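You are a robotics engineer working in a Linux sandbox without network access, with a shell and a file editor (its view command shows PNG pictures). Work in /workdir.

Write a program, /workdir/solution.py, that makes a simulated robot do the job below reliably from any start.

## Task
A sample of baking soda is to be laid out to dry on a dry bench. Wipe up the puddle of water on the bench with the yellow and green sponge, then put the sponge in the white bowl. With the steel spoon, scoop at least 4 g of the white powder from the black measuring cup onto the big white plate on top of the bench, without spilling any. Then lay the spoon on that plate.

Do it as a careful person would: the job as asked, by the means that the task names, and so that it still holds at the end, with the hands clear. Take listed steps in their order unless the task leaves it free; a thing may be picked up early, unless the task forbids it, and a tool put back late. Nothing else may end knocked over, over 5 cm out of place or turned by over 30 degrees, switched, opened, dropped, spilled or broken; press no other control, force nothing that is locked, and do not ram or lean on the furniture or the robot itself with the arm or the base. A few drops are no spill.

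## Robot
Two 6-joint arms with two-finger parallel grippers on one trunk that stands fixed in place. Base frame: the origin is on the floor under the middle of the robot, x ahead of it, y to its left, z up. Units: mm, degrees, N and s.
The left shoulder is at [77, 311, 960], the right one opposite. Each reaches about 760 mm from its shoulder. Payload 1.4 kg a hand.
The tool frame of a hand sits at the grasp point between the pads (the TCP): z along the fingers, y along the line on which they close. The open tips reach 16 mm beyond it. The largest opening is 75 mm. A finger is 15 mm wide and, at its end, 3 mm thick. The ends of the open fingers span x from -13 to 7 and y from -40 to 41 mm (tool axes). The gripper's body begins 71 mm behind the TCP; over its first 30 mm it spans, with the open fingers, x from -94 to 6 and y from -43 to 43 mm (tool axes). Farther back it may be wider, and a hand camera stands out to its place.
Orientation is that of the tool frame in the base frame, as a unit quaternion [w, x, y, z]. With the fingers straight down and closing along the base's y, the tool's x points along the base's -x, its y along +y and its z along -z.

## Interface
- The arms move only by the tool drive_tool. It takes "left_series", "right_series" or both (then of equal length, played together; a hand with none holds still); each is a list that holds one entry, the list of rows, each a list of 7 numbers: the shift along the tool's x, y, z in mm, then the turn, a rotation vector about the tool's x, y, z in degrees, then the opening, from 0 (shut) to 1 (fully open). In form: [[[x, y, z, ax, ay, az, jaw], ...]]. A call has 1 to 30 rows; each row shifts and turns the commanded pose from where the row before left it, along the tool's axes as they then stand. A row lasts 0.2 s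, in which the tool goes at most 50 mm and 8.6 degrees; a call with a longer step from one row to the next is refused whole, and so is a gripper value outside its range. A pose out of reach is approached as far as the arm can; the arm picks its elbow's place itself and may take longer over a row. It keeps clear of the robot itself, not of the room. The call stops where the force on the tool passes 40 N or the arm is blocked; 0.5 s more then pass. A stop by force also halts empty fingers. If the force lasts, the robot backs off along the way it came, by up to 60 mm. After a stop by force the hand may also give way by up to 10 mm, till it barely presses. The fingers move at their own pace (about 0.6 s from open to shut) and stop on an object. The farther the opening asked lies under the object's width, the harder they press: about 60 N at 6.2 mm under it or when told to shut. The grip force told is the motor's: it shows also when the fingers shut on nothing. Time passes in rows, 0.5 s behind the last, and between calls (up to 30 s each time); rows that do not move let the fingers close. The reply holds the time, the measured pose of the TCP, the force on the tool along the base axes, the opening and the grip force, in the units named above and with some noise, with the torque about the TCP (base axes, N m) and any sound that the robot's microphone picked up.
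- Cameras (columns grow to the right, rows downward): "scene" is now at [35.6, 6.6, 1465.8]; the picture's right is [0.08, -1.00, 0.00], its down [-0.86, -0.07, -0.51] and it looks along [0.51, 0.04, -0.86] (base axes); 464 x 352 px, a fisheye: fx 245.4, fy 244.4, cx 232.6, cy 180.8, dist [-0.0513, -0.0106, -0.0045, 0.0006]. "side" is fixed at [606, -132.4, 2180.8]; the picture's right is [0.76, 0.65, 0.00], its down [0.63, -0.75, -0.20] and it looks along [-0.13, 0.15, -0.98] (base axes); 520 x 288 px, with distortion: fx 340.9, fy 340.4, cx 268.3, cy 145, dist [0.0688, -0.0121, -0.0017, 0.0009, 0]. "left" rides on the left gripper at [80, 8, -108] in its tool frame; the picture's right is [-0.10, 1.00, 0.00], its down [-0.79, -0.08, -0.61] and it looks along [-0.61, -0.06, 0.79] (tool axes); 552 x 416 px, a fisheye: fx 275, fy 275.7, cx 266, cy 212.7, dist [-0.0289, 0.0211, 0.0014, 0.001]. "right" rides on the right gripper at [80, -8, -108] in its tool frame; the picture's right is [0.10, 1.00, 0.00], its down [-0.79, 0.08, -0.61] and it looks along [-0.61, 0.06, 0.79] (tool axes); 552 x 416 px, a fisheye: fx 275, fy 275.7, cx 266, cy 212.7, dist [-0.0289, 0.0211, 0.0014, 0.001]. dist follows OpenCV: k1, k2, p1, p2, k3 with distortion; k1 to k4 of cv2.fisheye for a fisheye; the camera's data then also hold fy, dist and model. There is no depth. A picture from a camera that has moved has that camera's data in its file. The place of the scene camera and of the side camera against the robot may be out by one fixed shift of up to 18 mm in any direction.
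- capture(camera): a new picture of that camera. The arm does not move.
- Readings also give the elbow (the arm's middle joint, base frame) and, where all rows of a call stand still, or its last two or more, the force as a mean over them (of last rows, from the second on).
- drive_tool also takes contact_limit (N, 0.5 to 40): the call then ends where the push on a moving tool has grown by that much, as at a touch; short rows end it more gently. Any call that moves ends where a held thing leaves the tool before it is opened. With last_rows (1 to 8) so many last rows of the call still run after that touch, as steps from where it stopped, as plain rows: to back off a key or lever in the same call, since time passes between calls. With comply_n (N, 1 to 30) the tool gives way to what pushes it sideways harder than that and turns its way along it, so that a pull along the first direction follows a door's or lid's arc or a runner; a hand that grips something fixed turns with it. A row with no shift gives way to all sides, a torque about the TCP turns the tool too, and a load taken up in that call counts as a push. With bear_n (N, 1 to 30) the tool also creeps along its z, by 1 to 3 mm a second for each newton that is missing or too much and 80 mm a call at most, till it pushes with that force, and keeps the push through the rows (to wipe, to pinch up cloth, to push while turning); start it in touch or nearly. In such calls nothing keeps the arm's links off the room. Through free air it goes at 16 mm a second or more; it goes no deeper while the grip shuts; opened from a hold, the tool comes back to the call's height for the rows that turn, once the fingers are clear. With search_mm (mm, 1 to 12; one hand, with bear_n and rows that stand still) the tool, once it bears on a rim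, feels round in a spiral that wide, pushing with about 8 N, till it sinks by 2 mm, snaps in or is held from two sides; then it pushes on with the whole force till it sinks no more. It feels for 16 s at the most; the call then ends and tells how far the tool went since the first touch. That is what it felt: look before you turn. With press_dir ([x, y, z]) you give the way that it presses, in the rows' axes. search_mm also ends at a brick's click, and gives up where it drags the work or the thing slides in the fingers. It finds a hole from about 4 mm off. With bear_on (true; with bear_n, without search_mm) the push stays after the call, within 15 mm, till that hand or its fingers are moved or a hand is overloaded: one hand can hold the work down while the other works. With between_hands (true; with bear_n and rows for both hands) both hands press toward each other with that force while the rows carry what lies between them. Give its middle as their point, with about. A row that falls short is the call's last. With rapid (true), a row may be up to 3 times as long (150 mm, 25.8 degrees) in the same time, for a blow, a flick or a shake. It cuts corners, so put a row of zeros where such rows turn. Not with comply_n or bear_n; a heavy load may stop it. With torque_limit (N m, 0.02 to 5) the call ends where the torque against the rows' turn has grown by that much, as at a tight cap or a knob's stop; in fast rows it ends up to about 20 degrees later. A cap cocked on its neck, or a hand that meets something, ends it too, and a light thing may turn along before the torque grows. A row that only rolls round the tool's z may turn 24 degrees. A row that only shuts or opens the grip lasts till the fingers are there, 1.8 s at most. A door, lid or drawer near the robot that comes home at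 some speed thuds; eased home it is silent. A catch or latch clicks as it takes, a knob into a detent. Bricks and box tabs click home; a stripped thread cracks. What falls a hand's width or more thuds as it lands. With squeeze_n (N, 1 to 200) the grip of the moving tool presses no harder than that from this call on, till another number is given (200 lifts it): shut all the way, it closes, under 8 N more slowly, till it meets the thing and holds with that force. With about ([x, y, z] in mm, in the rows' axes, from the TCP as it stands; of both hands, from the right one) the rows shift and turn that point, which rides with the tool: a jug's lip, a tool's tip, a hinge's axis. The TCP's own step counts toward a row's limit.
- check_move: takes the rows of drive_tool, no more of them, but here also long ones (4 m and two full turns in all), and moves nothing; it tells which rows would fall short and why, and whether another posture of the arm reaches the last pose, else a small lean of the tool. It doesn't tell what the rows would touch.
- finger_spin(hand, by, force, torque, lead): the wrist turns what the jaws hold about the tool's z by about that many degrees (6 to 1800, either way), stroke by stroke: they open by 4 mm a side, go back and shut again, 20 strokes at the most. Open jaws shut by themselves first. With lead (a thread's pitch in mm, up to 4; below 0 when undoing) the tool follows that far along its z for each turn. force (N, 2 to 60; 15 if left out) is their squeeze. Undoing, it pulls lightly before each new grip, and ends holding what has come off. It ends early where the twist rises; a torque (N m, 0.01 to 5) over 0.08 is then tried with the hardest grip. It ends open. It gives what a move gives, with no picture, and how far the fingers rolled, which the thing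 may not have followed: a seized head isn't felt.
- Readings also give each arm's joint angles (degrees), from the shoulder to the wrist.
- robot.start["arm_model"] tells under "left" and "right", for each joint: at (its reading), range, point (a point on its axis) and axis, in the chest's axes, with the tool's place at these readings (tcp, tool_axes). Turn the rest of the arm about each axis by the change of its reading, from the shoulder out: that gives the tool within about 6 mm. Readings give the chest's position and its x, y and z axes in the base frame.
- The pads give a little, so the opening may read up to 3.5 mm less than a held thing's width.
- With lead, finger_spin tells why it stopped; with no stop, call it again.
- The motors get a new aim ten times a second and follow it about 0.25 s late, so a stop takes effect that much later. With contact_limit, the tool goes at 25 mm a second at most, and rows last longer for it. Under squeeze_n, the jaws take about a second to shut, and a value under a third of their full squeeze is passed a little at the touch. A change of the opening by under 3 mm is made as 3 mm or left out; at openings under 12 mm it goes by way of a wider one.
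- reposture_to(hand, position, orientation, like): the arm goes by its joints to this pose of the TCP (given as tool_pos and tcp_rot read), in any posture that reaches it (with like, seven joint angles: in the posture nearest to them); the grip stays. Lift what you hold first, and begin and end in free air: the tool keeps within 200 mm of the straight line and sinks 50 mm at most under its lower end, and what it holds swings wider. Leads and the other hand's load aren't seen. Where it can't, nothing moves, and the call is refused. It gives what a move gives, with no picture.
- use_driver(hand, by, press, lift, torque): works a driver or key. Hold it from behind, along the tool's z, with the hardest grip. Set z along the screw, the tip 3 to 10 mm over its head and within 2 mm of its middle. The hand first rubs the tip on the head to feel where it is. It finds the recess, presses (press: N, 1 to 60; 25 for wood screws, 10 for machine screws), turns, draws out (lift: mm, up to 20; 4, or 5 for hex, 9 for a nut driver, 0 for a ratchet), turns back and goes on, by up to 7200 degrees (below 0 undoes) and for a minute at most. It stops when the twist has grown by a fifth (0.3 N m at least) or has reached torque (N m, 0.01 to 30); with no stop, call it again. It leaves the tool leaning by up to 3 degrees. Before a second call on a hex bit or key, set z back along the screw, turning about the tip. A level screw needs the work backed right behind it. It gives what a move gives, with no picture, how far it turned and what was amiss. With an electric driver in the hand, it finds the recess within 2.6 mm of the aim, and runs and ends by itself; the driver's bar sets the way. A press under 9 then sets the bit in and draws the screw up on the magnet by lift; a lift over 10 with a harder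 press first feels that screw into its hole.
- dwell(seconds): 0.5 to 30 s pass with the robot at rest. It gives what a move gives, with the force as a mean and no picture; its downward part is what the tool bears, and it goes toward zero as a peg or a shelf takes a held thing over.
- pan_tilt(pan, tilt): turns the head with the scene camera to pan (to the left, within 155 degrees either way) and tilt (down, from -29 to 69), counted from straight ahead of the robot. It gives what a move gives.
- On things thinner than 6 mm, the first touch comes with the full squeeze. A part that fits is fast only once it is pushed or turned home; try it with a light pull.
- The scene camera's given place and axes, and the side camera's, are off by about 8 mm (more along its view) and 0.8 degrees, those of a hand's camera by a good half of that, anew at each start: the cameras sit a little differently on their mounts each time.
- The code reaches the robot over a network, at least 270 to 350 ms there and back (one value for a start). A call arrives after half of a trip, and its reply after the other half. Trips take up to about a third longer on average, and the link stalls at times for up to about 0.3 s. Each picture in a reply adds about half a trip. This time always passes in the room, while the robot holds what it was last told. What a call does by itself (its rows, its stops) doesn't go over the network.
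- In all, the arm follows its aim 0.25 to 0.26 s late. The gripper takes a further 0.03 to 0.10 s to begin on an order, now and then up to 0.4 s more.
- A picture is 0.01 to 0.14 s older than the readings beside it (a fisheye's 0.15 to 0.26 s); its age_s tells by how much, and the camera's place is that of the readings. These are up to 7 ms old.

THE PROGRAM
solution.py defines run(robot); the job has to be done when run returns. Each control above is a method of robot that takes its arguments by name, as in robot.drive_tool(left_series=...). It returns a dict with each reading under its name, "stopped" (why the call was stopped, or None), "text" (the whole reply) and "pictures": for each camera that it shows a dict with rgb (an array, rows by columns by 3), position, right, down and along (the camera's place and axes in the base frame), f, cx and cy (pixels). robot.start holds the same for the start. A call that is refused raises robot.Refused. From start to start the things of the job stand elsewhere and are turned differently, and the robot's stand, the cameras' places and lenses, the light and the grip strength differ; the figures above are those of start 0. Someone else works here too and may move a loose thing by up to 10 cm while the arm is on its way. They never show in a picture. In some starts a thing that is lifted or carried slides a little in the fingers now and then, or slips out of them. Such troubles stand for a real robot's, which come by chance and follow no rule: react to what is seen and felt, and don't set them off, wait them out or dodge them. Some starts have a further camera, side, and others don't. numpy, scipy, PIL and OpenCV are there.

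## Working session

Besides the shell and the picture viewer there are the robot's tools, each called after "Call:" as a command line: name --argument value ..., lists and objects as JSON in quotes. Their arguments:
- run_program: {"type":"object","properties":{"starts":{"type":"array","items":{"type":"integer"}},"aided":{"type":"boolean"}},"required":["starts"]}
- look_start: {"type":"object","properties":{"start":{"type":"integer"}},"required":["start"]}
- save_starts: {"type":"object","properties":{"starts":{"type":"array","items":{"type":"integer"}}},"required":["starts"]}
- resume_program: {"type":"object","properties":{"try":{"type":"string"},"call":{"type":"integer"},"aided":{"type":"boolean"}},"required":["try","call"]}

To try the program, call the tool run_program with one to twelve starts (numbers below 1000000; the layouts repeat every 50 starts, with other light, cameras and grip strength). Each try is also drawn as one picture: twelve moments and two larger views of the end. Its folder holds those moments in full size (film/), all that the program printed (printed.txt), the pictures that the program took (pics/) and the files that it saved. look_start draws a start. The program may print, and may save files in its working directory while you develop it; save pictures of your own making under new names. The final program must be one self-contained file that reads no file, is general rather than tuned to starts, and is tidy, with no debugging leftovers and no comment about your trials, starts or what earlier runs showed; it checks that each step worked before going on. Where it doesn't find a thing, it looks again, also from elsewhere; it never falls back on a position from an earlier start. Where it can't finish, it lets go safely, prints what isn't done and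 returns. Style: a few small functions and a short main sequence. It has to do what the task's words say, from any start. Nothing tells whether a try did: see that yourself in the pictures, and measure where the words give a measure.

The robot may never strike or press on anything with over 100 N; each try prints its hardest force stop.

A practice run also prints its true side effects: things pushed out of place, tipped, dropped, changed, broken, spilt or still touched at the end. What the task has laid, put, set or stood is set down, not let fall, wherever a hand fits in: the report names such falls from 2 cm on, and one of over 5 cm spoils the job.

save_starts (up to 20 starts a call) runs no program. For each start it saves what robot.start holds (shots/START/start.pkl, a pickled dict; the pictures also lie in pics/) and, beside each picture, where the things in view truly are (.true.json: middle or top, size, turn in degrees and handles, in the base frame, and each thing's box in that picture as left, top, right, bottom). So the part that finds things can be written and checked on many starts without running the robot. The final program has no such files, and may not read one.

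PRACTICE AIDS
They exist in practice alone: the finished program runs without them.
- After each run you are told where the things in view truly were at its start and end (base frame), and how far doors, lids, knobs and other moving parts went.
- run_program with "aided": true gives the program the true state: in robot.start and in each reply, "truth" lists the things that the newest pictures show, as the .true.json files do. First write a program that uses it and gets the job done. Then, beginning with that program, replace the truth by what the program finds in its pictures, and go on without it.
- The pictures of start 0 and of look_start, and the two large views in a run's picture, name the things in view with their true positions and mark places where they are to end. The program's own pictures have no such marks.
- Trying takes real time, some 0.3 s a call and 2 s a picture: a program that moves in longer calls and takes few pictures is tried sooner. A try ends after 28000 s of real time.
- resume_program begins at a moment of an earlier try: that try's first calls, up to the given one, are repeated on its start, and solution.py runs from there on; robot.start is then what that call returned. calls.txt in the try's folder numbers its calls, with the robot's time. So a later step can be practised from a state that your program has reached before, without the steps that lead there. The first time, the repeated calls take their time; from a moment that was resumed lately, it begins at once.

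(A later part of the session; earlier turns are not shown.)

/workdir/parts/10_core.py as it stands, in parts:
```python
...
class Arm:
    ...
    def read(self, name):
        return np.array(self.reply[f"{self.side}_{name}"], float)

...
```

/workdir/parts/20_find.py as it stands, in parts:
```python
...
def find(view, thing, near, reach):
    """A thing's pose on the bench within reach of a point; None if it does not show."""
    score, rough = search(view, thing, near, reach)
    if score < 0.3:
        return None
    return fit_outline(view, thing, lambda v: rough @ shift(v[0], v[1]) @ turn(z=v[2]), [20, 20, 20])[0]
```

```bash
cd /workdir && ls -la . parts dev && cat parts/10_core.py
```

```text
.:
total 64
drwxr-xr-x  9 agent agent  4096 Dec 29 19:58 .
drwxr-xr-x 22 root  root   4096 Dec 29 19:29 ..
drwxr-xr-x  2 agent agent  4096 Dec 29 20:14 dev
drwxr-xr-x  2 agent agent  4096 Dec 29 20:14 out
drwxr-xr-x  2 agent agent  4096 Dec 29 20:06 parts
drwxr-xr-x  2 agent agent  4096 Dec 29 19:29 pics
drwxr-xr-x 13 agent agent  4096 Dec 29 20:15 runs
drwxr-xr-x 52 agent agent  4096 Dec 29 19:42 shots
-rw-r--r--  1 agent agent 28134 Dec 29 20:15 solution.py
drwxr-xr-x  3 agent agent  4096 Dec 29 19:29 start0

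dev:
total 104
drwxr-xr-x 2 agent agent 4096 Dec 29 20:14 .
drwxr-xr-x 9 agent agent 4096 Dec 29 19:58 ..
-rw-r--r-- 1 agent agent  892 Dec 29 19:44 base.py
-rw-r--r-- 1 agent agent 1586 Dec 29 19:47 cam.py
-rw-r--r-- 1 agent agent 1468 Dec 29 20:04 carve.py
-rw-r--r-- 1 agent agent  933 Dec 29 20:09 clear.py
-rw-r--r-- 1 agent agent  943 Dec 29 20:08 cupv.py
-rw-r--r-- 1 agent agent 2975 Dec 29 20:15 dbg.py
-rw-r--r-- 1 agent agent  919 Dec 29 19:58 e1.py
-rw-r--r-- 1 agent agent  925 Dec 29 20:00 e2.py
-rw-r--r-- 1 agent agent 2297 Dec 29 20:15 e3.py
-rw-r--r-- 1 agent agent  780 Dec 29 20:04 gtv.py
-rw-r--r-- 1 agent agent 1398 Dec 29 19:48 kin.py
-rw-r--r-- 1 agent agent 2984 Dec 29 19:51 loc.py
-rw-r--r-- 1 agent agent  868 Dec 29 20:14 lsheet.py
-rw-r--r-- 1 agent agent  521 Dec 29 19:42 mont.py
-rw-r--r-- 1 agent agent  946 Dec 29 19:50 seam.py
-rw-r--r-- 1 agent agent  609 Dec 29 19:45 sheet.py
-rw-r--r-- 1 agent agent  757 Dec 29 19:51 study.py
-rw-r--r-- 1 agent agent 2603 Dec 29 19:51 study2.py
-rw-r--r-- 1 agent agent 1693 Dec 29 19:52 study3.py
-rw-r--r-- 1 agent agent 1922 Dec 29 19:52 study4.py
-rw-r--r-- 1 agent agent  485 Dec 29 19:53 study5.py
-rw-r--r-- 1 agent agent 1099 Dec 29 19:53 study6.py
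-rw-r--r-- 1 agent agent  632 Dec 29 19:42 summ.py
-rw-r--r-- 1 agent agent 1822 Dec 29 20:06 tfind.py

parts:
total 36
drwxr-xr-x 2 agent agent  4096 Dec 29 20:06 .
drwxr-xr-x 9 agent agent  4096 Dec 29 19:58 ..
-rw-r--r-- 1 agent agent 16409 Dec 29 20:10 10_core.py
-rw-r--r-- 1 agent agent  6453 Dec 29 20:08 20_find.py
"""Wipe the puddle, put the sponge in the bowl, spoon powder onto the plate, lay the spoon there.

Lengths are in mm and angles in degrees, in the base frame. A pose is a 4 x 4 matrix.
"""
import cv2
import numpy as np
from scipy import ndimage
from scipy.optimize import least_squares
from scipy.spatial.transform import Rotation

# Sizes of the furniture and of the things of the job.
BENCH, PLANK = 800.0, 42.86
PLATE_RIM, PLATE_RADIUS = BENCH + 24, 134.5
BOWL_RIM, BOWL_RADIUS = BENCH + 67, 74.0
CUP_RIM, CUP_RADIUS = BENCH + 54.5, 41.0
SPONGE_TOP, SPONGE_SIZE = BENCH + 31, (90.0, 60.0)
OPEN_TIPS = np.array([[3.0, -39.0, 16.0], [3.0, 39.0, 16.0]])


class Trouble(Exception):
    """A step did not work and cannot be put right."""


# ---------------------------------------------------------------- geometry

def shift(x=0.0, y=0.0, z=0.0):
    pose = np.eye(4)
    pose[:3, 3] = x, y, z
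    return pose


def turn(x=0.0, y=0.0, z=0.0):
    pose = np.eye(4)
    pose[:3, :3] = cv2.Rodrigues(np.radians([x, y, z]))[0]
    return pose


def frame(position, axes):
    left, _, right = np.linalg.svd(np.transpose(axes))
    pose = shift(*position)
    pose[:3, :3] = left @ right
    return pose


def apply(pose, points):
    return np.asarray(points, float) @ pose[:3, :3].T + pose[:3, 3]


def step_between(start, end):
    """Shift and rotation vector from one pose to another, along the axes of the first."""
    step = np.linalg.inv(start) @ end
    return np.r_[step[:3, 3], Rotation.from_matrix(step[:3, :3]).as_rotvec(degrees=True)]


def heading_of(vector):
    return np.degrees(np.arctan2(vector[1], vector[0]))


def unit(heading):
    return np.array([np.cos(np.radians(heading)), np.sin(np.radians(heading))])


def hand(x, y, z, heading, tilt=0.0):
    """A tool pose: fingers down, the camera's side toward heading, and the fingers tilted that way."""
    return shift(x, y, z) @ turn(z=heading) @ turn(x=180) @ turn(y=tilt)


# ---------------------------------------------------------------- pictures

class View:
    """A fisheye picture and the pose of its camera."""

    def __init__(self, picture):
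        self.rgb = np.asarray(picture["rgb"], np.float32)
        self.pose = frame(picture["position"], [picture[k] for k in ("right", "down", "along")])
        self.focus = np.array([picture["f"], picture["fy"]])
        self.centre = np.array([picture["cx"], picture["cy"]])
        self.angles = np.linspace(0, 1.4, 1000)
        self.radii = self.angles * np.polyval([*picture["dist"][::-1], 1], self.angles ** 2)
        self.tones = tones(self)
        self.clear = (ndimage.maximum_filter(self.rgb.max(2), 3) > 9).astype(np.float32)
        self.clear = cv2.erode(self.clear, np.ones((5, 5)), borderValue=0)

    def hide_fingers(self, tool, gap):
        """Leaves out of account what the hand itself covers."""
        tips = self.pixels(apply(tool, OPEN_TIPS * [1, (gap + 3) / 78, 1]))
        for tip, side in zip(tips[np.argsort(tips[:, 0])], (-1, 1)):
            cover = tip + np.array([[-7, -5], [7, -5], [125, 125], [-16, 125]]) * [side, 1]
            cv2.fillPoly(self.clear, [cover.astype(np.int32)], 0)
        self.clear[int(tips[:, 1].min()) + 115:] = 0

    def pixels(self, points):
        local = apply(np.linalg.inv(self.pose), points)
        side = np.linalg.norm(local[..., :2], axis=-1, keepdims=True) + 1e-9
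        radius = np.interp(np.arctan2(side, local[..., 2:]), self.angles, self.radii)
        return local[..., :2] / side * radius * self.focus + self.centre

    def rays(self, pixels):
        """Directions through pixels, along the camera's axes."""
        flat = (np.asarray(pixels, float) - self.centre) / self.focus
        radius = np.linalg.norm(flat, axis=-1, keepdims=True) + 1e-9
        angle = np.interp(radius, self.radii, self.angles)
        return np.concatenate([flat / radius * np.sin(angle), np.cos(angle)], -1)

    def sample(self, points, image=None):
        """The picture at a two-dimensional array of points; zero outside it."""
        at = self.pixels(points).astype(np.float32)
        return cv2.remap(self.rgb if image is None else image, at, None, cv2.INTER_LINEAR)


def hit_level(pose, rays, height):
    """Where the rays of a camera meet a level plane."""
    rays = rays @ pose[:3, :3].T
    return pose[:3, 3] + rays * ((height - pose[2, 3]) / rays[..., 2:])


def wood_mask(rgb):
    red, green, blue = np.log(cv2.GaussianBlur(rgb, (0, 0), 1) + 4).transpose(2, 0, 1)
    return (abs(red - blue - 0.5) < 0.36) & (abs(red - green - 0.18) < 0.17) & (red > np.log(45))


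def seam_marks(view):
    """Rays through the dark lines in the bench top, and the normals of those lines' planes."""
    grey = np.log(view.rgb.mean(2) + 8)
    gx, gy, xx, xy, yy = (ndimage.gaussian_filter(grey, 1.1, order=order)
                          for order in ((0, 1), (1, 0), (0, 2), (1, 1), (2, 0)))
    strength = (xx + yy) / 2 + np.hypot((xx - yy) / 2, xy)
    angle = np.arctan2(2 * xy, xx - yy) / 2
    across = np.stack([np.cos(angle), np.sin(angle)], -1)
    offset = -(gx * across[..., 0] + gy * across[..., 1]) / np.maximum(strength, 1e-6)
    row, col = np.nonzero((strength > 0.02) & (abs(offset) < 0.55))
    across = across[row, col]
    at = np.c_[col, row] + across * offset[row, col, None]
    rays = view.rays(at)
    keep = rays @ view.pose[2, :3] < -0.4
    for side in (-4, 4):
        keep &= ndimage.map_coordinates(wood_mask(view.rgb), (at + side * across).T[::-1], order=0)
    normals = np.cross(rays, view.rays(at + across[:, ::-1] * [-1, 1]))[keep]
    return rays[keep], normals / np.linalg.norm(normals, axis=1, keepdims=True)


def pose_from_seams(view):
    """The camera's true turn, height and place across the planks; None if too few seams show."""
    rays, normals = seam_marks(view)
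    if len(rays) < 400:
        return None
    pose = view.pose.copy()
    for width in (0.2, 0.12, 0.08, 0.06, 0.05):
        now = normals @ pose[:3, :3].T
        lengthwise = abs(now[:, 0]) > abs(now[:, 1])
        lines = np.eye(3)[lengthwise.astype(int)]
        miss, slope = (now * lines).sum(1), np.cross(now, lines)
        weighted = slope.T / (1 + (miss / width) ** 2) ** 2
        change = np.linalg.solve(weighted @ slope + 0.3 * np.eye(3), -weighted @ miss)
        pose[:3, :3] = turn(*np.degrees(change))[:3, :3] @ pose[:3, :3]
    rays = rays[lengthwise & (abs(miss) < 0.12)]

    def varied(change):
        return shift(*pose[:3, 3]) @ shift(change[0], 0, change[1]) @ turn(*change[2:]) @ shift(*-pose[:3, 3]) @ pose

    def phases(change):
        return np.exp(2j * np.pi * hit_level(varied(change), rays, BENCH)[:, 0] / PLANK)

    best = max(([0, rise, 0, pitch, 0] for rise in range(-27, 28, 3) for pitch in range(-2, 3)),
               key=lambda change: abs(phases(change).sum()))
    best[0] = -np.angle(phases(best).sum()) * PLANK / (2 * np.pi)
    blur = (rays @ pose[2, :3]) ** -2 * (pose[2, 3] - BENCH) / view.focus[0]
    for width in (2.0, 0.6):
        fit = least_squares(lambda change: np.angle(phases(change)) * PLANK / (2 * np.pi) / blur,
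                            best, loss="cauchy", f_scale=width, max_nfev=15)
        best = fit.x
    return varied(best) if len(rays) > 300 and np.mean(abs(fit.fun) < 1) > 0.7 else None


def fingertip_rays(views, tool):
    """Rays to the two open fingertips, which stay dark in every picture; None if they blend in."""
    grey = cv2.GaussianBlur(np.max([view.rgb.mean(2) for view in views], 0), (0, 0), 0.7)
    tips = []
    for col, row in views[-1].pixels(apply(tool, OPEN_TIPS)).astype(int):
        patch = cv2.resize(grey[row - 28:row + 36, col - 28:col + 28], None, fx=4, fy=4)
        dark, bright = np.percentile(patch, [3, 70])
        labels = ndimage.label(patch < dark + 0.4 * (bright - dark))[0]
        rows, cols = np.nonzero(labels == np.bincount(labels[-1], minlength=2)[1:].argmax() + 1)
        if bright < 1.5 * dark or len(rows) == 0 or rows.min() < 8:
            return None
        tips.append(np.array([cols[rows < rows.min() + 6].mean(), rows.min()]) / 4 + [col - 28.4, row - 28.4])
    return views[-1].rays(tips) if 120 < np.linalg.norm(tips[0] - tips[1]) < 175 else None


# ---------------------------------------------------------------- arms

class Arm:
    """An arm that learns from its camera how far its readings are off, and moves by true poses."""

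    JOINTS = [0, 1, 3, 4, 5, 6]
    FRICTION = np.array([0.25, 0.58, 0.42, 0.22, 0.35, 0.33])  # how far each joint trails its aim
    # Expected size of each error: six joint zeros, the height, the seams' place, the camera's mount.
    SPREAD = np.array([1, 1, 1, 3, 3, 3, 8, 1000, 4, 4, 8, 0.5, 0.5, 0.5])

    def __init__(self, robot, side):
        self.robot, self.side, self.reply = robot, side, robot.start
        model = robot.start["arm_model"][side]
        chest = shift(*robot.start["chest position"])
        self.rest, self.limits, self.axes, points = (
            np.array(model[key], float)[self.JOINTS] for key in ("at", "range", "axis", "point"))
        self.points = apply(chest, points)
        self.rest_tool = chest @ frame(model["tcp"], model["tool_axes"])
        self.errors = np.zeros(len(self.SPREAD))
        self.sightings, self.open_views, self.tips = [], [], None
        self.aim, self.jaw, self.lead = self.read_pose(), 1.0, np.zeros(6)

    def read(self, name):
        return np.array(self.reply[f"{self.side}_{name}"], float)

    def joints(self):
        return self.read("joint angles")[self.JOINTS]

    def read_pose(self):
        return frame(self.read("tool_pos"), Rotation.from_quat(np.roll(self.read("tcp_rot"), -1)).as_matrix().T)

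    def links(self, joints):
        """How each link has moved from its place at the start."""
        links = [np.eye(4)]
        for point, axis, angle in zip(self.points, self.axes, joints - self.rest):
            move = turn(*axis * angle)
            move[:3, 3] = point - move[:3, :3] @ point
            links.append(links[-1] @ move)
        return np.array(links[1:])

    def tool_at(self, joints):
        return self.links(joints)[-1] @ self.rest_tool

    def correction(self, joints, errors):
        """Takes a read pose at these joint readings to the true pose."""
        return shift(z=errors[6]) @ self.links(joints + errors[:6])[-1] @ np.linalg.inv(self.links(joints)[-1])

    def pose(self):
        return self.correction(self.joints(), self.errors) @ self.read_pose()

    def solve(self, pose, joints=None, margin=1.5):
        """Joint readings that put the tool truly at a pose; None if it is out of reach."""
        joints = self.joints() if joints is None else joints
        for _ in range(40):
            links = self.links(joints + self.errors[:6])
            tool = shift(z=self.errors[6]) @ links[-1] @ self.rest_tool
            twist = Rotation.from_matrix(pose[:3, :3] @ tool[:3, :3].T).as_rotvec()
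            miss = np.r_[pose[:3, 3] - tool[:3, 3], 200 * twist]
            if np.linalg.norm(miss) < 0.1:
                return joints
            axes = np.einsum("nij,nj->ni", links[:, :3, :3], self.axes)
            points = np.einsum("nij,nj->ni", links[:, :3, :3], self.points) + links[:, :3, 3]
            slope = np.c_[np.cross(axes, tool[:3, 3] - points), 200 * axes]
            change = np.degrees(np.linalg.solve(slope @ slope.T + 50 * np.eye(6), slope @ miss))
            moved = np.clip(joints + change * min(1, 25 / abs(change).max()),
                            self.limits[:, 0] + margin, self.limits[:, 1] - margin)
            if abs(moved - joints).max() < 0.002:
                break
            joints = moved
        return None

    def camera_pose(self, joints, given, errors):
        return self.correction(joints, errors) @ given @ shift(*errors[8:11]) @ turn(*errors[11:])

    def misfit(self, errors):
        misses = [errors / self.SPREAD]
        for joints, given, seen in self.sightings:
            camera = self.camera_pose(joints, given, errors)
            gap = camera[:3, 3] - seen[:3, 3]
            across = (gap[0] + errors[7] + PLANK / 2) % PLANK - PLANK / 2
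            misses += [[across / 0.7, gap[2] / 0.7], step_between(camera, seen)[3:] / 0.2]
        if self.tips is not None:
            mount, rays = self.tips
            tips = apply(np.linalg.inv(mount @ shift(*errors[8:11]) @ turn(*errors[11:])), OPEN_TIPS)
            misses.append(np.cross(tips, rays).ravel() / 0.4)
        return np.concatenate(misses)

    def look(self):
        """A picture with its true camera pose; each one also improves the arm's calibration."""
        view = View(self.robot.capture(camera=self.side)["pictures"][self.side])
        joints, given = self.joints(), view.pose
        if self.read("finger_gap") > 74 and len(self.open_views) < 5:
            self.open_views.append(view)
            rays = fingertip_rays(self.open_views, self.read_pose())
            if rays is not None:
                self.tips = np.linalg.inv(self.read_pose()) @ given, rays
        view.pose = self.camera_pose(joints, given, self.errors)
        seen = pose_from_seams(view)
        if seen is not None:
            if not self.sightings:
                self.errors[7] = seen[0, 3] - given[0, 3]
            self.sightings = self.sightings[:6] + self.sightings[6:][-8:] + [(joints, given, seen)]
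            self.errors = least_squares(self.misfit, self.errors, loss="soft_l1", f_scale=2,
                                        x_scale=np.minimum(self.SPREAD, 8), max_nfev=12).x
            view.pose = self.camera_pose(joints, given, self.errors)
        view.seen = seen
        view.hide_fingers(self.pose(), self.read("finger_gap"))
        return view

    def drive(self, aims, **options):
        """Sends one row for each aim (a pose as read); tells whether the call was stopped."""
        for first in range(0, len(aims), 30):
            part = aims[first:first + 30]
            rows = [[*map(float, step_between(a, b)), self.jaw] for a, b in zip([self.aim] + part, part)]
            self.reply = self.robot.drive_tool(**{f"{self.side}_series": [rows]}, **options)
            self.aim = part[-1]
            if self.reply["stopped"]:
                self.aim = self.read_pose()
                self.lead = np.zeros(6)
                return True
        return False

    def follow(self, poses, speed=34.0, **options):
        """Moves through true poses at up to speed mm a row, easing in and out."""
        knots = [self.joints()]
        for pose in poses:
            knots.append(self.solve(pose, knots[-1]))
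            if knots[-1] is None:
                raise Trouble(f"the {self.side} arm cannot reach {pose[:3, 3].round()}")
        fine = np.vstack([np.linspace(a, b, 8, endpoint=False) for a, b in zip(knots, knots[1:])] + [knots[-1]])
        tools = [self.tool_at(joints) for joints in fine]
        steps = np.array([step_between(a, b) for a, b in zip(tools, tools[1:])])
        lengths = np.maximum(np.linalg.norm(steps[:, :3], axis=1), 6 * np.linalg.norm(steps[:, 3:], axis=1))
        way = np.r_[0, np.cumsum(lengths + 1e-6)]
        count = int(way[-1] / speed) + 3
        pace = np.cumsum(np.minimum(np.minimum(np.arange(1, count + 1), np.arange(count, 0, -1)), 3))
        path = np.transpose([np.interp(np.r_[0, pace] / pace[-1] * way[-1], way, column) for column in fine.T])
        aims = []
        for before, joints in zip(path, path[1:]):
            self.lead = np.clip(self.lead + 3 * (joints - before), -self.FRICTION, self.FRICTION)
            aims.append(self.tool_at(joints + self.lead))
        stopped = self.drive(aims, **options)
        miss = path[-1] - self.joints()
        if not stopped and not options and abs(miss).max() < 2:
            self.aim = self.tool_at(path[-1] + self.lead - 0.4 * miss)
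        return stopped

    def straight(self, pose, speed=25.0, **options):
        """Moves along a straight line."""
        start = self.pose()
        step = step_between(start, pose)
        parts = int(np.linalg.norm(step * [1, 1, 1, 3, 3, 3]) / 25) + 1
        return self.follow([start @ shift(*step[:3] * k / parts) @ turn(*step[3:] * k / parts)
                            for k in range(1, parts + 1)], speed, **options)

    def grip(self, opening, **options):
        self.jaw = opening / 75
        self.drive([self.aim] * 4, **options)
        return float(self.read("finger_gap"))
```

```bash
cd /workdir && cat parts/20_find.py dev/dbg.py dev/e3.py dev/lsheet.py
```

```text
# ---------------------------------------------------------------- finding things

def ring(radius, height):
    return np.array([[*radius * unit(angle), height] for angle in range(0, 360, 5)])


def mirrored(half):
    """A closed outline with evenly spaced points, from its left half."""
    whole = np.vstack([half[::-1], np.array(half) * [1, -1, 1], half[-1:]])
    way = np.r_[0, np.cumsum(np.linalg.norm(np.diff(whole, axis=0), axis=1))]
    return np.transpose([np.interp(np.arange(0, way[-1] - 1, 3.0), way, column) for column in whole.T])


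# Each thing: its outline over its foot, the tone that sets it off, and the headings to try.
THINGS = {
    "plate": (ring(PLATE_RADIUS, PLATE_RIM - BENCH), "white", [0]),
    "bowl": (ring(BOWL_RADIUS, BOWL_RIM - BENCH), "white", [0]),
    "cup": (ring(CUP_RADIUS, CUP_RIM - BENCH), "black", [0]),
    "sponge": (mirrored([[-45, 0, 31], [-45, 25, 31], [-40, 30, 31], [40, 30, 31], [45, 25, 31], [45, 0, 31]]),
               "green", range(0, 180, 10)),
    "spoon": (mirrored([[-157.5, 0, 1.5], [-156, 3.7, 1.5], [-152, 5.8, 1.5], [-123, 5.8, 3], [-99, 5, 7],
                        [-75, 3.6, 11], [-51, 2.5, 15], [-40, 2.6, 16], [-32, 3.5, 14], [-27, 7.5, 13],
                        [-21, 13, 12], [-15, 16.7, 11], [-9, 18.7, 11], [-3, 19.5, 11], [3, 19.3, 11],
                        [9, 18.2, 12], [15, 16.2, 12], [21, 13.2, 13], [27, 8.4, 13], [30.5, 3.6, 14],
                        [31.3, 0, 14]]), "pale", range(0, 360, 4)),
}


def ramp(values, low, high):
    return np.clip((values - low) / (high - low), 0, 1).astype(np.float32)


def tones(view):
    """How much each pixel is of each tone, judged against the wood so that the light does not matter."""
    logs = np.log(cv2.GaussianBlur(view.rgb, (0, 0), 0.6) + 6)
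    wood = wood_mask(view.rgb)
    red, green, blue = (logs - np.median(logs[wood] if wood.any() else logs[0], 0)).transpose(2, 0, 1)
    pale = ramp(blue - red, 0.08, 0.34)
    return {"pale": pale, "warmth": red - blue, "light": green,
            "white": pale * ramp(green, -0.6, -0.3),
            "black": ramp(-green, 0.45, 0.9) * ramp(blue - red, 0.0, 0.25),
            "green": ramp(green - red, 0.15, 0.55) * ramp(green - blue, -0.2, 0.0),
            "yellow": ramp(green - blue, 0.25, 0.55) * ramp(red - green, -0.3, -0.15)}


def grid(centre, half, height, pitch):
    """Points of a level square, to be sampled as a picture whose columns run along x."""
    steps = np.arange(-half, half + pitch / 2, pitch)
    return np.stack(np.broadcast_arrays(centre[0] + steps, centre[1] + steps[:, None], float(height)), -1)


def search(view, thing, near, reach):
    """The pose on the bench at which a thing's outline best sets its tone off, and how well (0 to 1)."""
    outline, tone, headings = THINGS[thing]
    radius = np.linalg.norm(outline[:, :2], axis=1).max() + 12
    pitch = 2.0 if reach < 200 else 3.0
    size = int(radius / pitch)
    points = grid(near, reach + size * pitch, BENCH + outline[:, 2].mean(), pitch)
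    seen = view.sample(points, view.clear)
    plan = view.sample(points, view.tones[tone]) * seen
    if thing == "spoon":
        plan = cv2.morphologyEx(plan, cv2.MORPH_TOPHAT, np.ones((int(46 / pitch) | 1,) * 2))

    def mean_under(band, least):
        total, shown = (cv2.matchTemplate(image, band.astype(np.float32), cv2.TM_CCORR) for image in (plan, seen))
        return total / np.maximum(shown, least * band.sum())

    best = (0.0, None)
    for heading in headings:
        shape = np.zeros((2 * size + 1,) * 2, np.uint8)
        corners = (apply(turn(z=heading), outline)[:, :2] / pitch + size) * 16
        cv2.fillPoly(shape, [corners.round().astype(np.int32)], 1, shift=4)
        inside = (shape > 0) & (ndimage.distance_transform_edt(shape) * pitch < (7 if tone == "black" else 20))
        outside = (shape == 0) & (ndimage.distance_transform_edt(1 - shape) * pitch < 10)
        ahead = apply(turn(z=-heading), grid((0, 0), size * pitch, 0, pitch))[..., 0] > -30
        halves = (ahead, ~ahead) if thing == "spoon" else (True,)
        score = np.min([mean_under(inside & half, 0.6) - mean_under(outside & half, 0.01) for half in halves], 0)
        row, col = np.unravel_index(score.argmax(), score.shape)
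        if score[row, col] > best[0]:
            best = (score[row, col], shift(*points[row + size, col + size, :2], BENCH) @ turn(z=heading))
    return best


def fit_outline(view, thing, placed, spread, widths=(7, 4, 2.5)):
    """Varies placed(values), within about spread, till the thing's outline lies on edges of its tone.

    Gives the pose and the share of the outline in view that then lies on an edge."""
    outline, tone, _ = THINGS[thing]
    values, share = np.zeros(len(spread)), 0.0
    for width in widths:
        at = view.pixels(apply(placed(values), outline))
        along = np.roll(at, -1, 0) - np.roll(at, 1, 0)
        outward = along[:, ::-1] * [1, -1] / (np.linalg.norm(along, axis=1, keepdims=True) + 1e-9)
        outward *= np.sign(((at - at.mean(0)) * outward).sum())
        steps = np.arange(-width - 1.5, width + 1.6, 0.25)
        probes = (at[:, None] + outward[:, None] * steps[:, None]).astype(np.float32)
        seen = cv2.remap(view.clear, probes, None, cv2.INTER_LINEAR).min(1) > 0.9
        profile = ndimage.gaussian_filter1d(cv2.remap(view.tones[tone], probes, None, cv2.INTER_LINEAR), 2, axis=1)
        fall = profile[:, :-12] - profile[:, 12:]
        found = seen & (fall.max(1) > 0.3)
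        if found.sum() < 12:
            return placed(values), 0.0
        peak = ramp(fall / np.maximum(fall.max(1, keepdims=True), 0.01), 0.8, 1)[found]
        edges = at[found] + outward[found] * (peak @ steps[6:-6] / peak.sum(1))[:, None]

        def misses(values):
            gaps = (view.pixels(apply(placed(values), outline[found])) - edges) * outward[found]
            return np.r_[gaps.sum(1), values / spread]

        fit = least_squares(misses, values, loss="cauchy", f_scale=width / 4, max_nfev=20)
        values, share = fit.x, (abs(fit.fun[:found.sum()]) < 1.5).sum() / seen.sum()
    return placed(values), share


def find(view, thing, near, reach):
    """A thing's pose on the bench within reach of a point; None if it does not show."""
    score, rough = search(view, thing, near, reach)
    if score < 0.3:
        return None
    return fit_outline(view, thing, lambda v: rough @ shift(v[0], v[1]) @ turn(z=v[2]), [20, 20, 20])[0]


# ---- development only
import pickle as _pk, time as _tm
np.set_printoptions(precision=1, suppress=True, linewidth=170)
LOG=[]
_look=Arm.look
def _look2(self):
    t=_tm.process_time(); v=_look(self)
    LOG.append(dict(side=self.side,rgb=v.rgb.astype(np.uint8),pose=v.pose,tool=self.pose(),seen=v.seen,t=self.reply['time_s'],focus=v.focus,centre=v.centre,radii=v.radii,gap=self.read('finger_gap')))
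    if VERB:
        if v.seen is None: print('  look',len(LOG)-1,self.side,'no seams')
        else:
            g=v.pose[:3,3]-v.seen[:3,3]; print('  look',len(LOG)-1,self.side,'res',np.array([(g[0]+self.errors[7]+PLANK/2)%PLANK-PLANK/2,g[2]]),step_between(v.pose,v.seen)[3:],'err',self.errors,self.tips is not None,round(_tm.process_time()-t,1))
    return v
Arm.look=_look2
VERB=True
def dump(): _pk.dump(LOG,open('log.pkl','wb'))
def show(a,msg=''):
    p=a.pose(); print(msg,'t',a.reply['time_s'],'pos',p[:3,3],'lag',a.read_pose()[:3,3]-a.aim[:3,3],step_between(a.aim,a.read_pose())[3:],'F',a.read('force'),'gap',a.read('finger_gap'),a.read('gripper_force'),a.reply['stopped'])
def tru(robot,name):
    for t in (robot.start.get('truth') or []):
        if name in t['name']: return t
def go(a,p,msg='',**k):
    a.follow([p],**k); print(msg,'miss',a.pose()[:3,3]-p[:3,3],step_between(p,a.pose())[3:],a.reply['stopped'] or '')
def ph(p): return np.r_[p[:3,3],heading_of(p[:3,0])] if p is not None else None
import os as _os, json as _js
class Rec:
    """Logs calls; replays the first calls of an earlier try when /workdir/resume.json exists."""
    def __init__(s,robot,old=None,n=0):
        s.robot=robot; s.Refused=getattr(robot,'Refused',Exception); s.old=[]; s.n=0
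        if old is None and _os.path.exists('/workdir/resume.json'):
            old,n=_js.load(open('/workdir/resume.json'))
        if old:
            s.old=_pk.load(open(f'/workdir/runs/{old}/calls.pkl','rb'))[:n+1]
        s.log=[s.old[0] if s.old else ('start',{},s.pack(robot.start))]; s.start=s.unpack(s.log[0][2])
    def pack(s,r):
        r=dict(r); r['pictures']={c:{**p,'rgb':cv2.imencode('.png',p['rgb'])[1]} for c,p in r.get('pictures',{}).items()}; return r
    def unpack(s,r):
        r=dict(r); r['pictures']={c:{**p,'rgb':cv2.imdecode(p['rgb'],1)} for c,p in r['pictures'].items()}; return r
    def __getattr__(s,name):
        def call(**k):
            s.n+=1
            if s.n<len(s.old):
                assert s.old[s.n][0]==name,(s.n,name,s.old[s.n][0]); s.log.append(s.old[s.n]); return s.unpack(s.old[s.n][2])
            if s.robot is None: raise EOFError(f'end of record at call {s.n}')
            r=getattr(s.robot,name)(**k); s.log.append((name,k,s.pack(r))); return r
        return call
    def save(s): _pk.dump(s.log,open('calls.pkl','wb'))
def recorded(f):
    def run(robot):
        global ROB
        ROB=robot if isinstance(robot,Rec) else Rec(robot)
        try: f(ROB)
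        finally:
            if ROB.robot is not None: ROB.save()
    return run
GRASP=hand(-80,0,18,0,30)
TIP=shift(31.3,0,14)
SCOOP=[(3,75,58),(3,30,58),(8,19,53),(18,14,44),(27,16,36),(29,24,29),(29,34,22),(29,45,16),(28,57,10),(27,68,4),(26,78,0)]
@recorded
def run(robot):
    global VERB
    L,R=Arm(robot,'left'),Arm(robot,'right')
    VERB=False
    R.look(); L.follow([hand(250,440,1000,180)])
    t=tru(robot,'spoon'); sp=shift(*t['centre'][:2],800)@turn(z=t['yaw'])@shift(63)
    t=tru(robot,'measuring'); cup=np.array(t['centre'][:2])-29.5*unit(t['yaw']); pl=np.array(tru(robot,'plate')['centre'][:2])
    go(R,hand(*(cup-[40,90]),930,90,20)); v=R.look(); cup=find(v,'cup',cup,60)[:2,3]; print('cup',cup); pl=find(v,'plate',pl,60)[:2,3]; print('plate',pl)
    go(R,shift(z=100)@sp@GRASP); v=R.look(); sp=find(v,'spoon',sp[:2,3],40); print('spoon',ph(sp))
    R.grip(36)
    go(R,shift(z=40)@sp@GRASP); v=R.look(); sp=find(v,'spoon',sp[:2,3],40); print('spoon',ph(sp))
    R.straight(shift(z=14)@sp@GRASP)
    R.straight(shift(z=-12)@sp@GRASP,speed=3,contact_limit=6); show(R,'touch')
    R.straight(shift(z=1.5)@R.pose()); show(R,'back')
    R.grip(0); show(R,'grip'); R.look()
    held=np.linalg.inv(R.pose())@sp
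    R.straight(shift(z=80)@R.pose()); R.look()
    def tool(c,h,x,z,pitch): return shift(*c,800)@turn(z=h)@shift(x,0,z)@turn(y=pitch)@np.linalg.inv(TIP)@np.linalg.inv(held)
    for h in (90,100,110,80,120,70):
        if all(R.solve(tool(cup,h,*s)) is not None for s in SCOOP): break
    print('heading',h)
    go(R,tool(cup,h,0,110,0)); v=R.look(); c=find(v,'cup',cup,40); print('cup',ph(c))
    R.follow([tool(cup,h,*SCOOP[0])]); R.follow([tool(cup,h,*s) for s in SCOOP[1:]],speed=8); R.look(); print('scooped at call',robot.n)
    for p in (-10,-20):
        R.follow([tool(cup,h,26,85+p*-2,p)],speed=10); R.look()
    R.follow([tool(cup,h,26,100,-5),tool(pl,h,20,100,-5)],speed=12); R.look()
    lp=np.array([330,150]); go(L,hand(*lp,900,heading_of(lp-pl),-45),'L'); L.look()
    for p,z in ((5,60),(15,40),(25,30),(35,25),(45,22),(55,22),(65,22),(75,22)):
        R.follow([tool(pl,h,20,z,p)],speed=12); R.look(); L.look()
    R.follow([tool(pl,h,20,100,0)]); R.look(); L.look()
    R.follow([tool((330,-100),0+h,0,130,0)]); go(L,hand(520,60,900,60,-62) if L.solve(hand(520,60,900,60,-62)) is not None else hand(400,120,900,90,-60),'L'); L.look()
import sys,cv2,numpy as np,glob,os
# lsheet.py run ncols scale x0 y0 x1 y1 pattern [indices]
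run=sys.argv[1];n=int(sys.argv[2]);sc=float(sys.argv[3]);x0,y0,x1,y1=map(int,sys.argv[4:8])
F=sorted(glob.glob(f'/workdir/runs/{run}/pics/*{sys.argv[8]}.png'))
if len(sys.argv)>9: F=eval('F['+sys.argv[9]+']') if ':' in sys.argv[9] else [F[int(i)] for i in sys.argv[9].split(',')]
ims=[]
for f in F:
    im=cv2.imread(f)[y0:y1,x0:x1]; im=cv2.resize(im,None,fx=sc,fy=sc,interpolation=cv2.INTER_CUBIC if sc>1 else cv2.INTER_AREA)
    cv2.putText(im,os.path.basename(f)[:-4],(5,16),0,0.5,(0,0,255),1); ims.append(im)
H=max(i.shape[0] for i in ims);W=max(i.shape[1] for i in ims); rows=(len(ims)+n-1)//n
M=np.zeros((rows*H,n*W,3),np.uint8)
for k,im in enumerate(ims): M[k//n*H:k//n*H+im.shape[0],k%n*W:k%n*W+im.shape[1]]=im
cv2.imwrite(os.environ.get('O','/workdir/out/a.png'),M)
```

```bash
cd /workdir && python - <<'E'
s=open('dev/e3.py').read()
s=s.replace("; pl=find(v,'plate',pl,60)[:2,3]; print('plate',pl)","")
open('dev/e3.py','w').write(s)
E
cat parts/10_core.py parts/20_find.py dev/dbg.py dev/e3.py > solution.py; ls runs; cat dev/gtv.py dev/summ.py
```

```text
004_start0
005_start0
005_start1
005_start16
005_start5
006_start1
006_start5
007_start1
007_start5
008_start1
009_start1
import sys,pickle,json,glob; sys.path.insert(0,'/workdir/dev')
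import numpy as np
PL={0:(520,-70),1:(470,30),5:(570,-20),16:(520,-70)}
def truth(st):
    T={}
    for f in glob.glob(f'/workdir/shots/{st%50}/pics/*.true.json'):
        for t in json.load(open(f))['things']: T[t['name']]=t
    return T
def gtviews(View,st,sides=('right','left','scene')):
    xs,js,gt=pickle.load(open('/workdir/out/gt.pkl','rb')); L=pickle.load(open(f'/workdir/runs/005_start{st}/log.pkl','rb')); out=[]
    for k in range(1,len(L)):
        if L[k][0] not in sides or (st==16 and (k in (5,7) or L[k][0]=='left')): continue
        v=View(L[k][2]); p,R=gt[st,k]; o=np.array([*PL[st],800.]); v.pose[:3,3]=o+(p-(o+[-4.9,-1.2,0]))*1.04; v.pose[:3,:3]=R; v.side=L[k][0]; out.append(v)
    return out
import pickle,json,glob,numpy as np
for i in range(50):
    s=pickle.load(open(f'shots/{i}/start.pkl','rb'))
    T={}
    for f in glob.glob(f'shots/{i}/pics/*.true.json'):
        for t in json.load(open(f))['things']: T[t['name']]=t
    o=f"{i:2d} "
    for n in ['sponge','used cereal bowl','spoon','measuring cup','dinner plate']:
        t=T.get(n)
        if t is None: o+=f" {n} NONE"; continue
        o+=f"| {n[:5]} {[int(x) for x in t['centre']]} {t.get('yaw','')} "
    o+=' '+str(set(T)-{'sponge','used cereal bowl','spoon','measuring cup','dinner plate','cutlery basket'})+' '+str('side' in s['pictures'])
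    print(o)
```

Call:
run_program --starts '[1]' --aided true

```text
start 1: the program crashed; ended at 78 s after 39 calls; force stops 0; side effects: spilled 9 ml or g; spilled 9 ml, and the words allow no drop; soda spoon is still touched; sponge was laid on the spill, not wiped over it; something was spilt; picture: runs/010_start1/film.png
truly, at the start (base frame, mm): sponge middle [437.0, 258.0, 816.0]; used cereal bowl middle [620.0, 230.0, 834.0], turned -90.0 degrees; spoon middle [297.0, -143.0, 809.0], turned 94.0 degrees; measuring cup middle [429.0, -215.0, 828.0], turned -141.0 degrees; dinner plate middle [470.0, 30.0, 812.0], turned -90.0 degrees; left bench drawer middle [440.0, 232.0, 674.0], slid to 0.0 (shut 0.0, open 420.0); toothbrush middle [735.0, 150.0, 808.0], turned -85.0 degrees
truly, at the end (base frame, mm): sponge middle [437.0, 258.0, 816.0]; used cereal bowl middle [620.0, 230.0, 834.0], turned -90.0 degrees; spoon middle [484.0, -39.0, 865.0], turned 89.0 degrees; measuring cup middle [429.0, -215.0, 828.0], turned -141.0 degrees; dinner plate middle [470.0, 30.0, 812.0], turned -90.0 degrees; left bench drawer middle [440.0, 232.0, 674.0], slid to 0.0 (shut 0.0, open 420.0); toothbrush middle [735.0, 150.0, 808.0], turned -85.0 degrees; funnel middle [850.0, -90.0, 862.0], turned 0.0 degrees; kitchen scale tare button middle [714.0, -355.0, 819.0], slid to -0.0 (shut 0.0, open 2.0); kitchen scale middle [800.0, -300.0, 809.0], turned -90.0 degrees; spray bottle middle [880.0, 60.0, 935.0], turned -90.0 degrees; right bench drawer middle [440.0, -413.0, 674.0], slid to 0.0 (shut 0.0, open 420.0); spray bottle trigger middle [880.0, 97.0, 1025.0], turned to -0.0 degrees (shut 0.0, open 20.0)
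truly, parts that move: left bench drawer slides from 0 (shut) to 420 (open) mm: 0 at the start, 0 to 0 on the way, 0 at the end; right bench drawer slides from 0 (shut) to 420 (open) mm: 0 at the start, 0 to 0 on the way, 0 at the end; kitchen scale tare button slides from 0 (shut) to 2 (open) mm: -0 at the start, -0 to -0 on the way, -0 at the end; spray bottle trigger turns from 0 (shut) to 20 (open) degrees: -0 at the start, -0 to -0 on the way, -0 at the end
 miss [-0.7  0.3 -0.4] [ 0.2 -0.2 -0.2] 
cup [ 438.9 -198.7]
 miss [ 0.6 -0.8  0.5] [-0.2 -0.1  0.4] 
spoon [282.7 -79.  800.   94. ]
 miss [-0.8  0.8  0.2] [ 0.1 -0.   0.2] 
spoon [282.6 -79.1 800.   94.3]
touch t 22.2 pos [ 287.6 -158.8  818.8] lag [0. 0. 0.] [-0.  0. -0.] F [0.8 0.1 0.3] gap 36.1 0.0 stopped in row 9 (right hand): the force on the tool changed by as much as was asked; the commanded pose now lies on the row's line, as far along as the tool got
back t 23.6 pos [ 287.1 -158.4  820.8] lag [-3.1 -0.  -2.6] [0.6 0.1 0.3] F [ 0.8 -1.2 -1.1] gap 36.1 0.0 None
grip t 25.5 pos [ 287.4 -158.4  820.7] lag [-2.8 -0.  -2.6] [0.6 0.1 0.2] F [ 1.2 -0.3  0. ] gap 8.1 50.1 None
heading 90
 miss [-0.3 -0.9 -1.4] [ 0.1 -0.8 -0.2] 
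cup [ 437.3 -199.7  800.    -9.1]
scooped at call 22
L miss [ 0.8 -1.   2. ] [ 0.4 -0.3 -0.2] 
Traceback (most recent call last):
  File "solution.py", line 524, in run
    try: f(ROB)
         ~^^^^^
  File "solution.py", line 560, in run
    R.follow([tool(pl,h,20,z,p)],speed=12); R.look(); L.look()
    ~~~~~~~~^^^^^^^^^^^^^^^^^^^^^^^^^^^^^^
  File "solution.py", line 318, in follow
    raise Trouble(f"the {self.side} arm cannot reach {pose[:3, 3].round()}")
<run_path>.Trouble: the right arm cannot reach [469. -37. 894.]
```

```bash
cd /workdir && ls runs/010_start1/pics; python dev/lsheet.py 010_start1 3 1.0 0 0 552 416 right 5:
```

```text
000_left.json
000_left.png
000_right.json
000_right.png
000_scene.json
000_scene.png
000_side.json
000_side.png
001_right.json
001_right.png
005_right.json
005_right.png
007_right.json
007_right.png
011_right.json
011_right.png
017_right.json
017_right.png
020_right.json
020_right.png
022_right.json
022_right.png
029_right.json
029_right.png
031_right.json
031_right.png
034_right.json
034_right.png
037_right.json
037_right.png
039_left.json
039_left.png
042_right.json
042_right.png
043_left.json
043_left.png
045_right.json
045_right.png
046_left.json
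046_left.png
049_right.json
049_right.png
050_left.json
050_left.png
```

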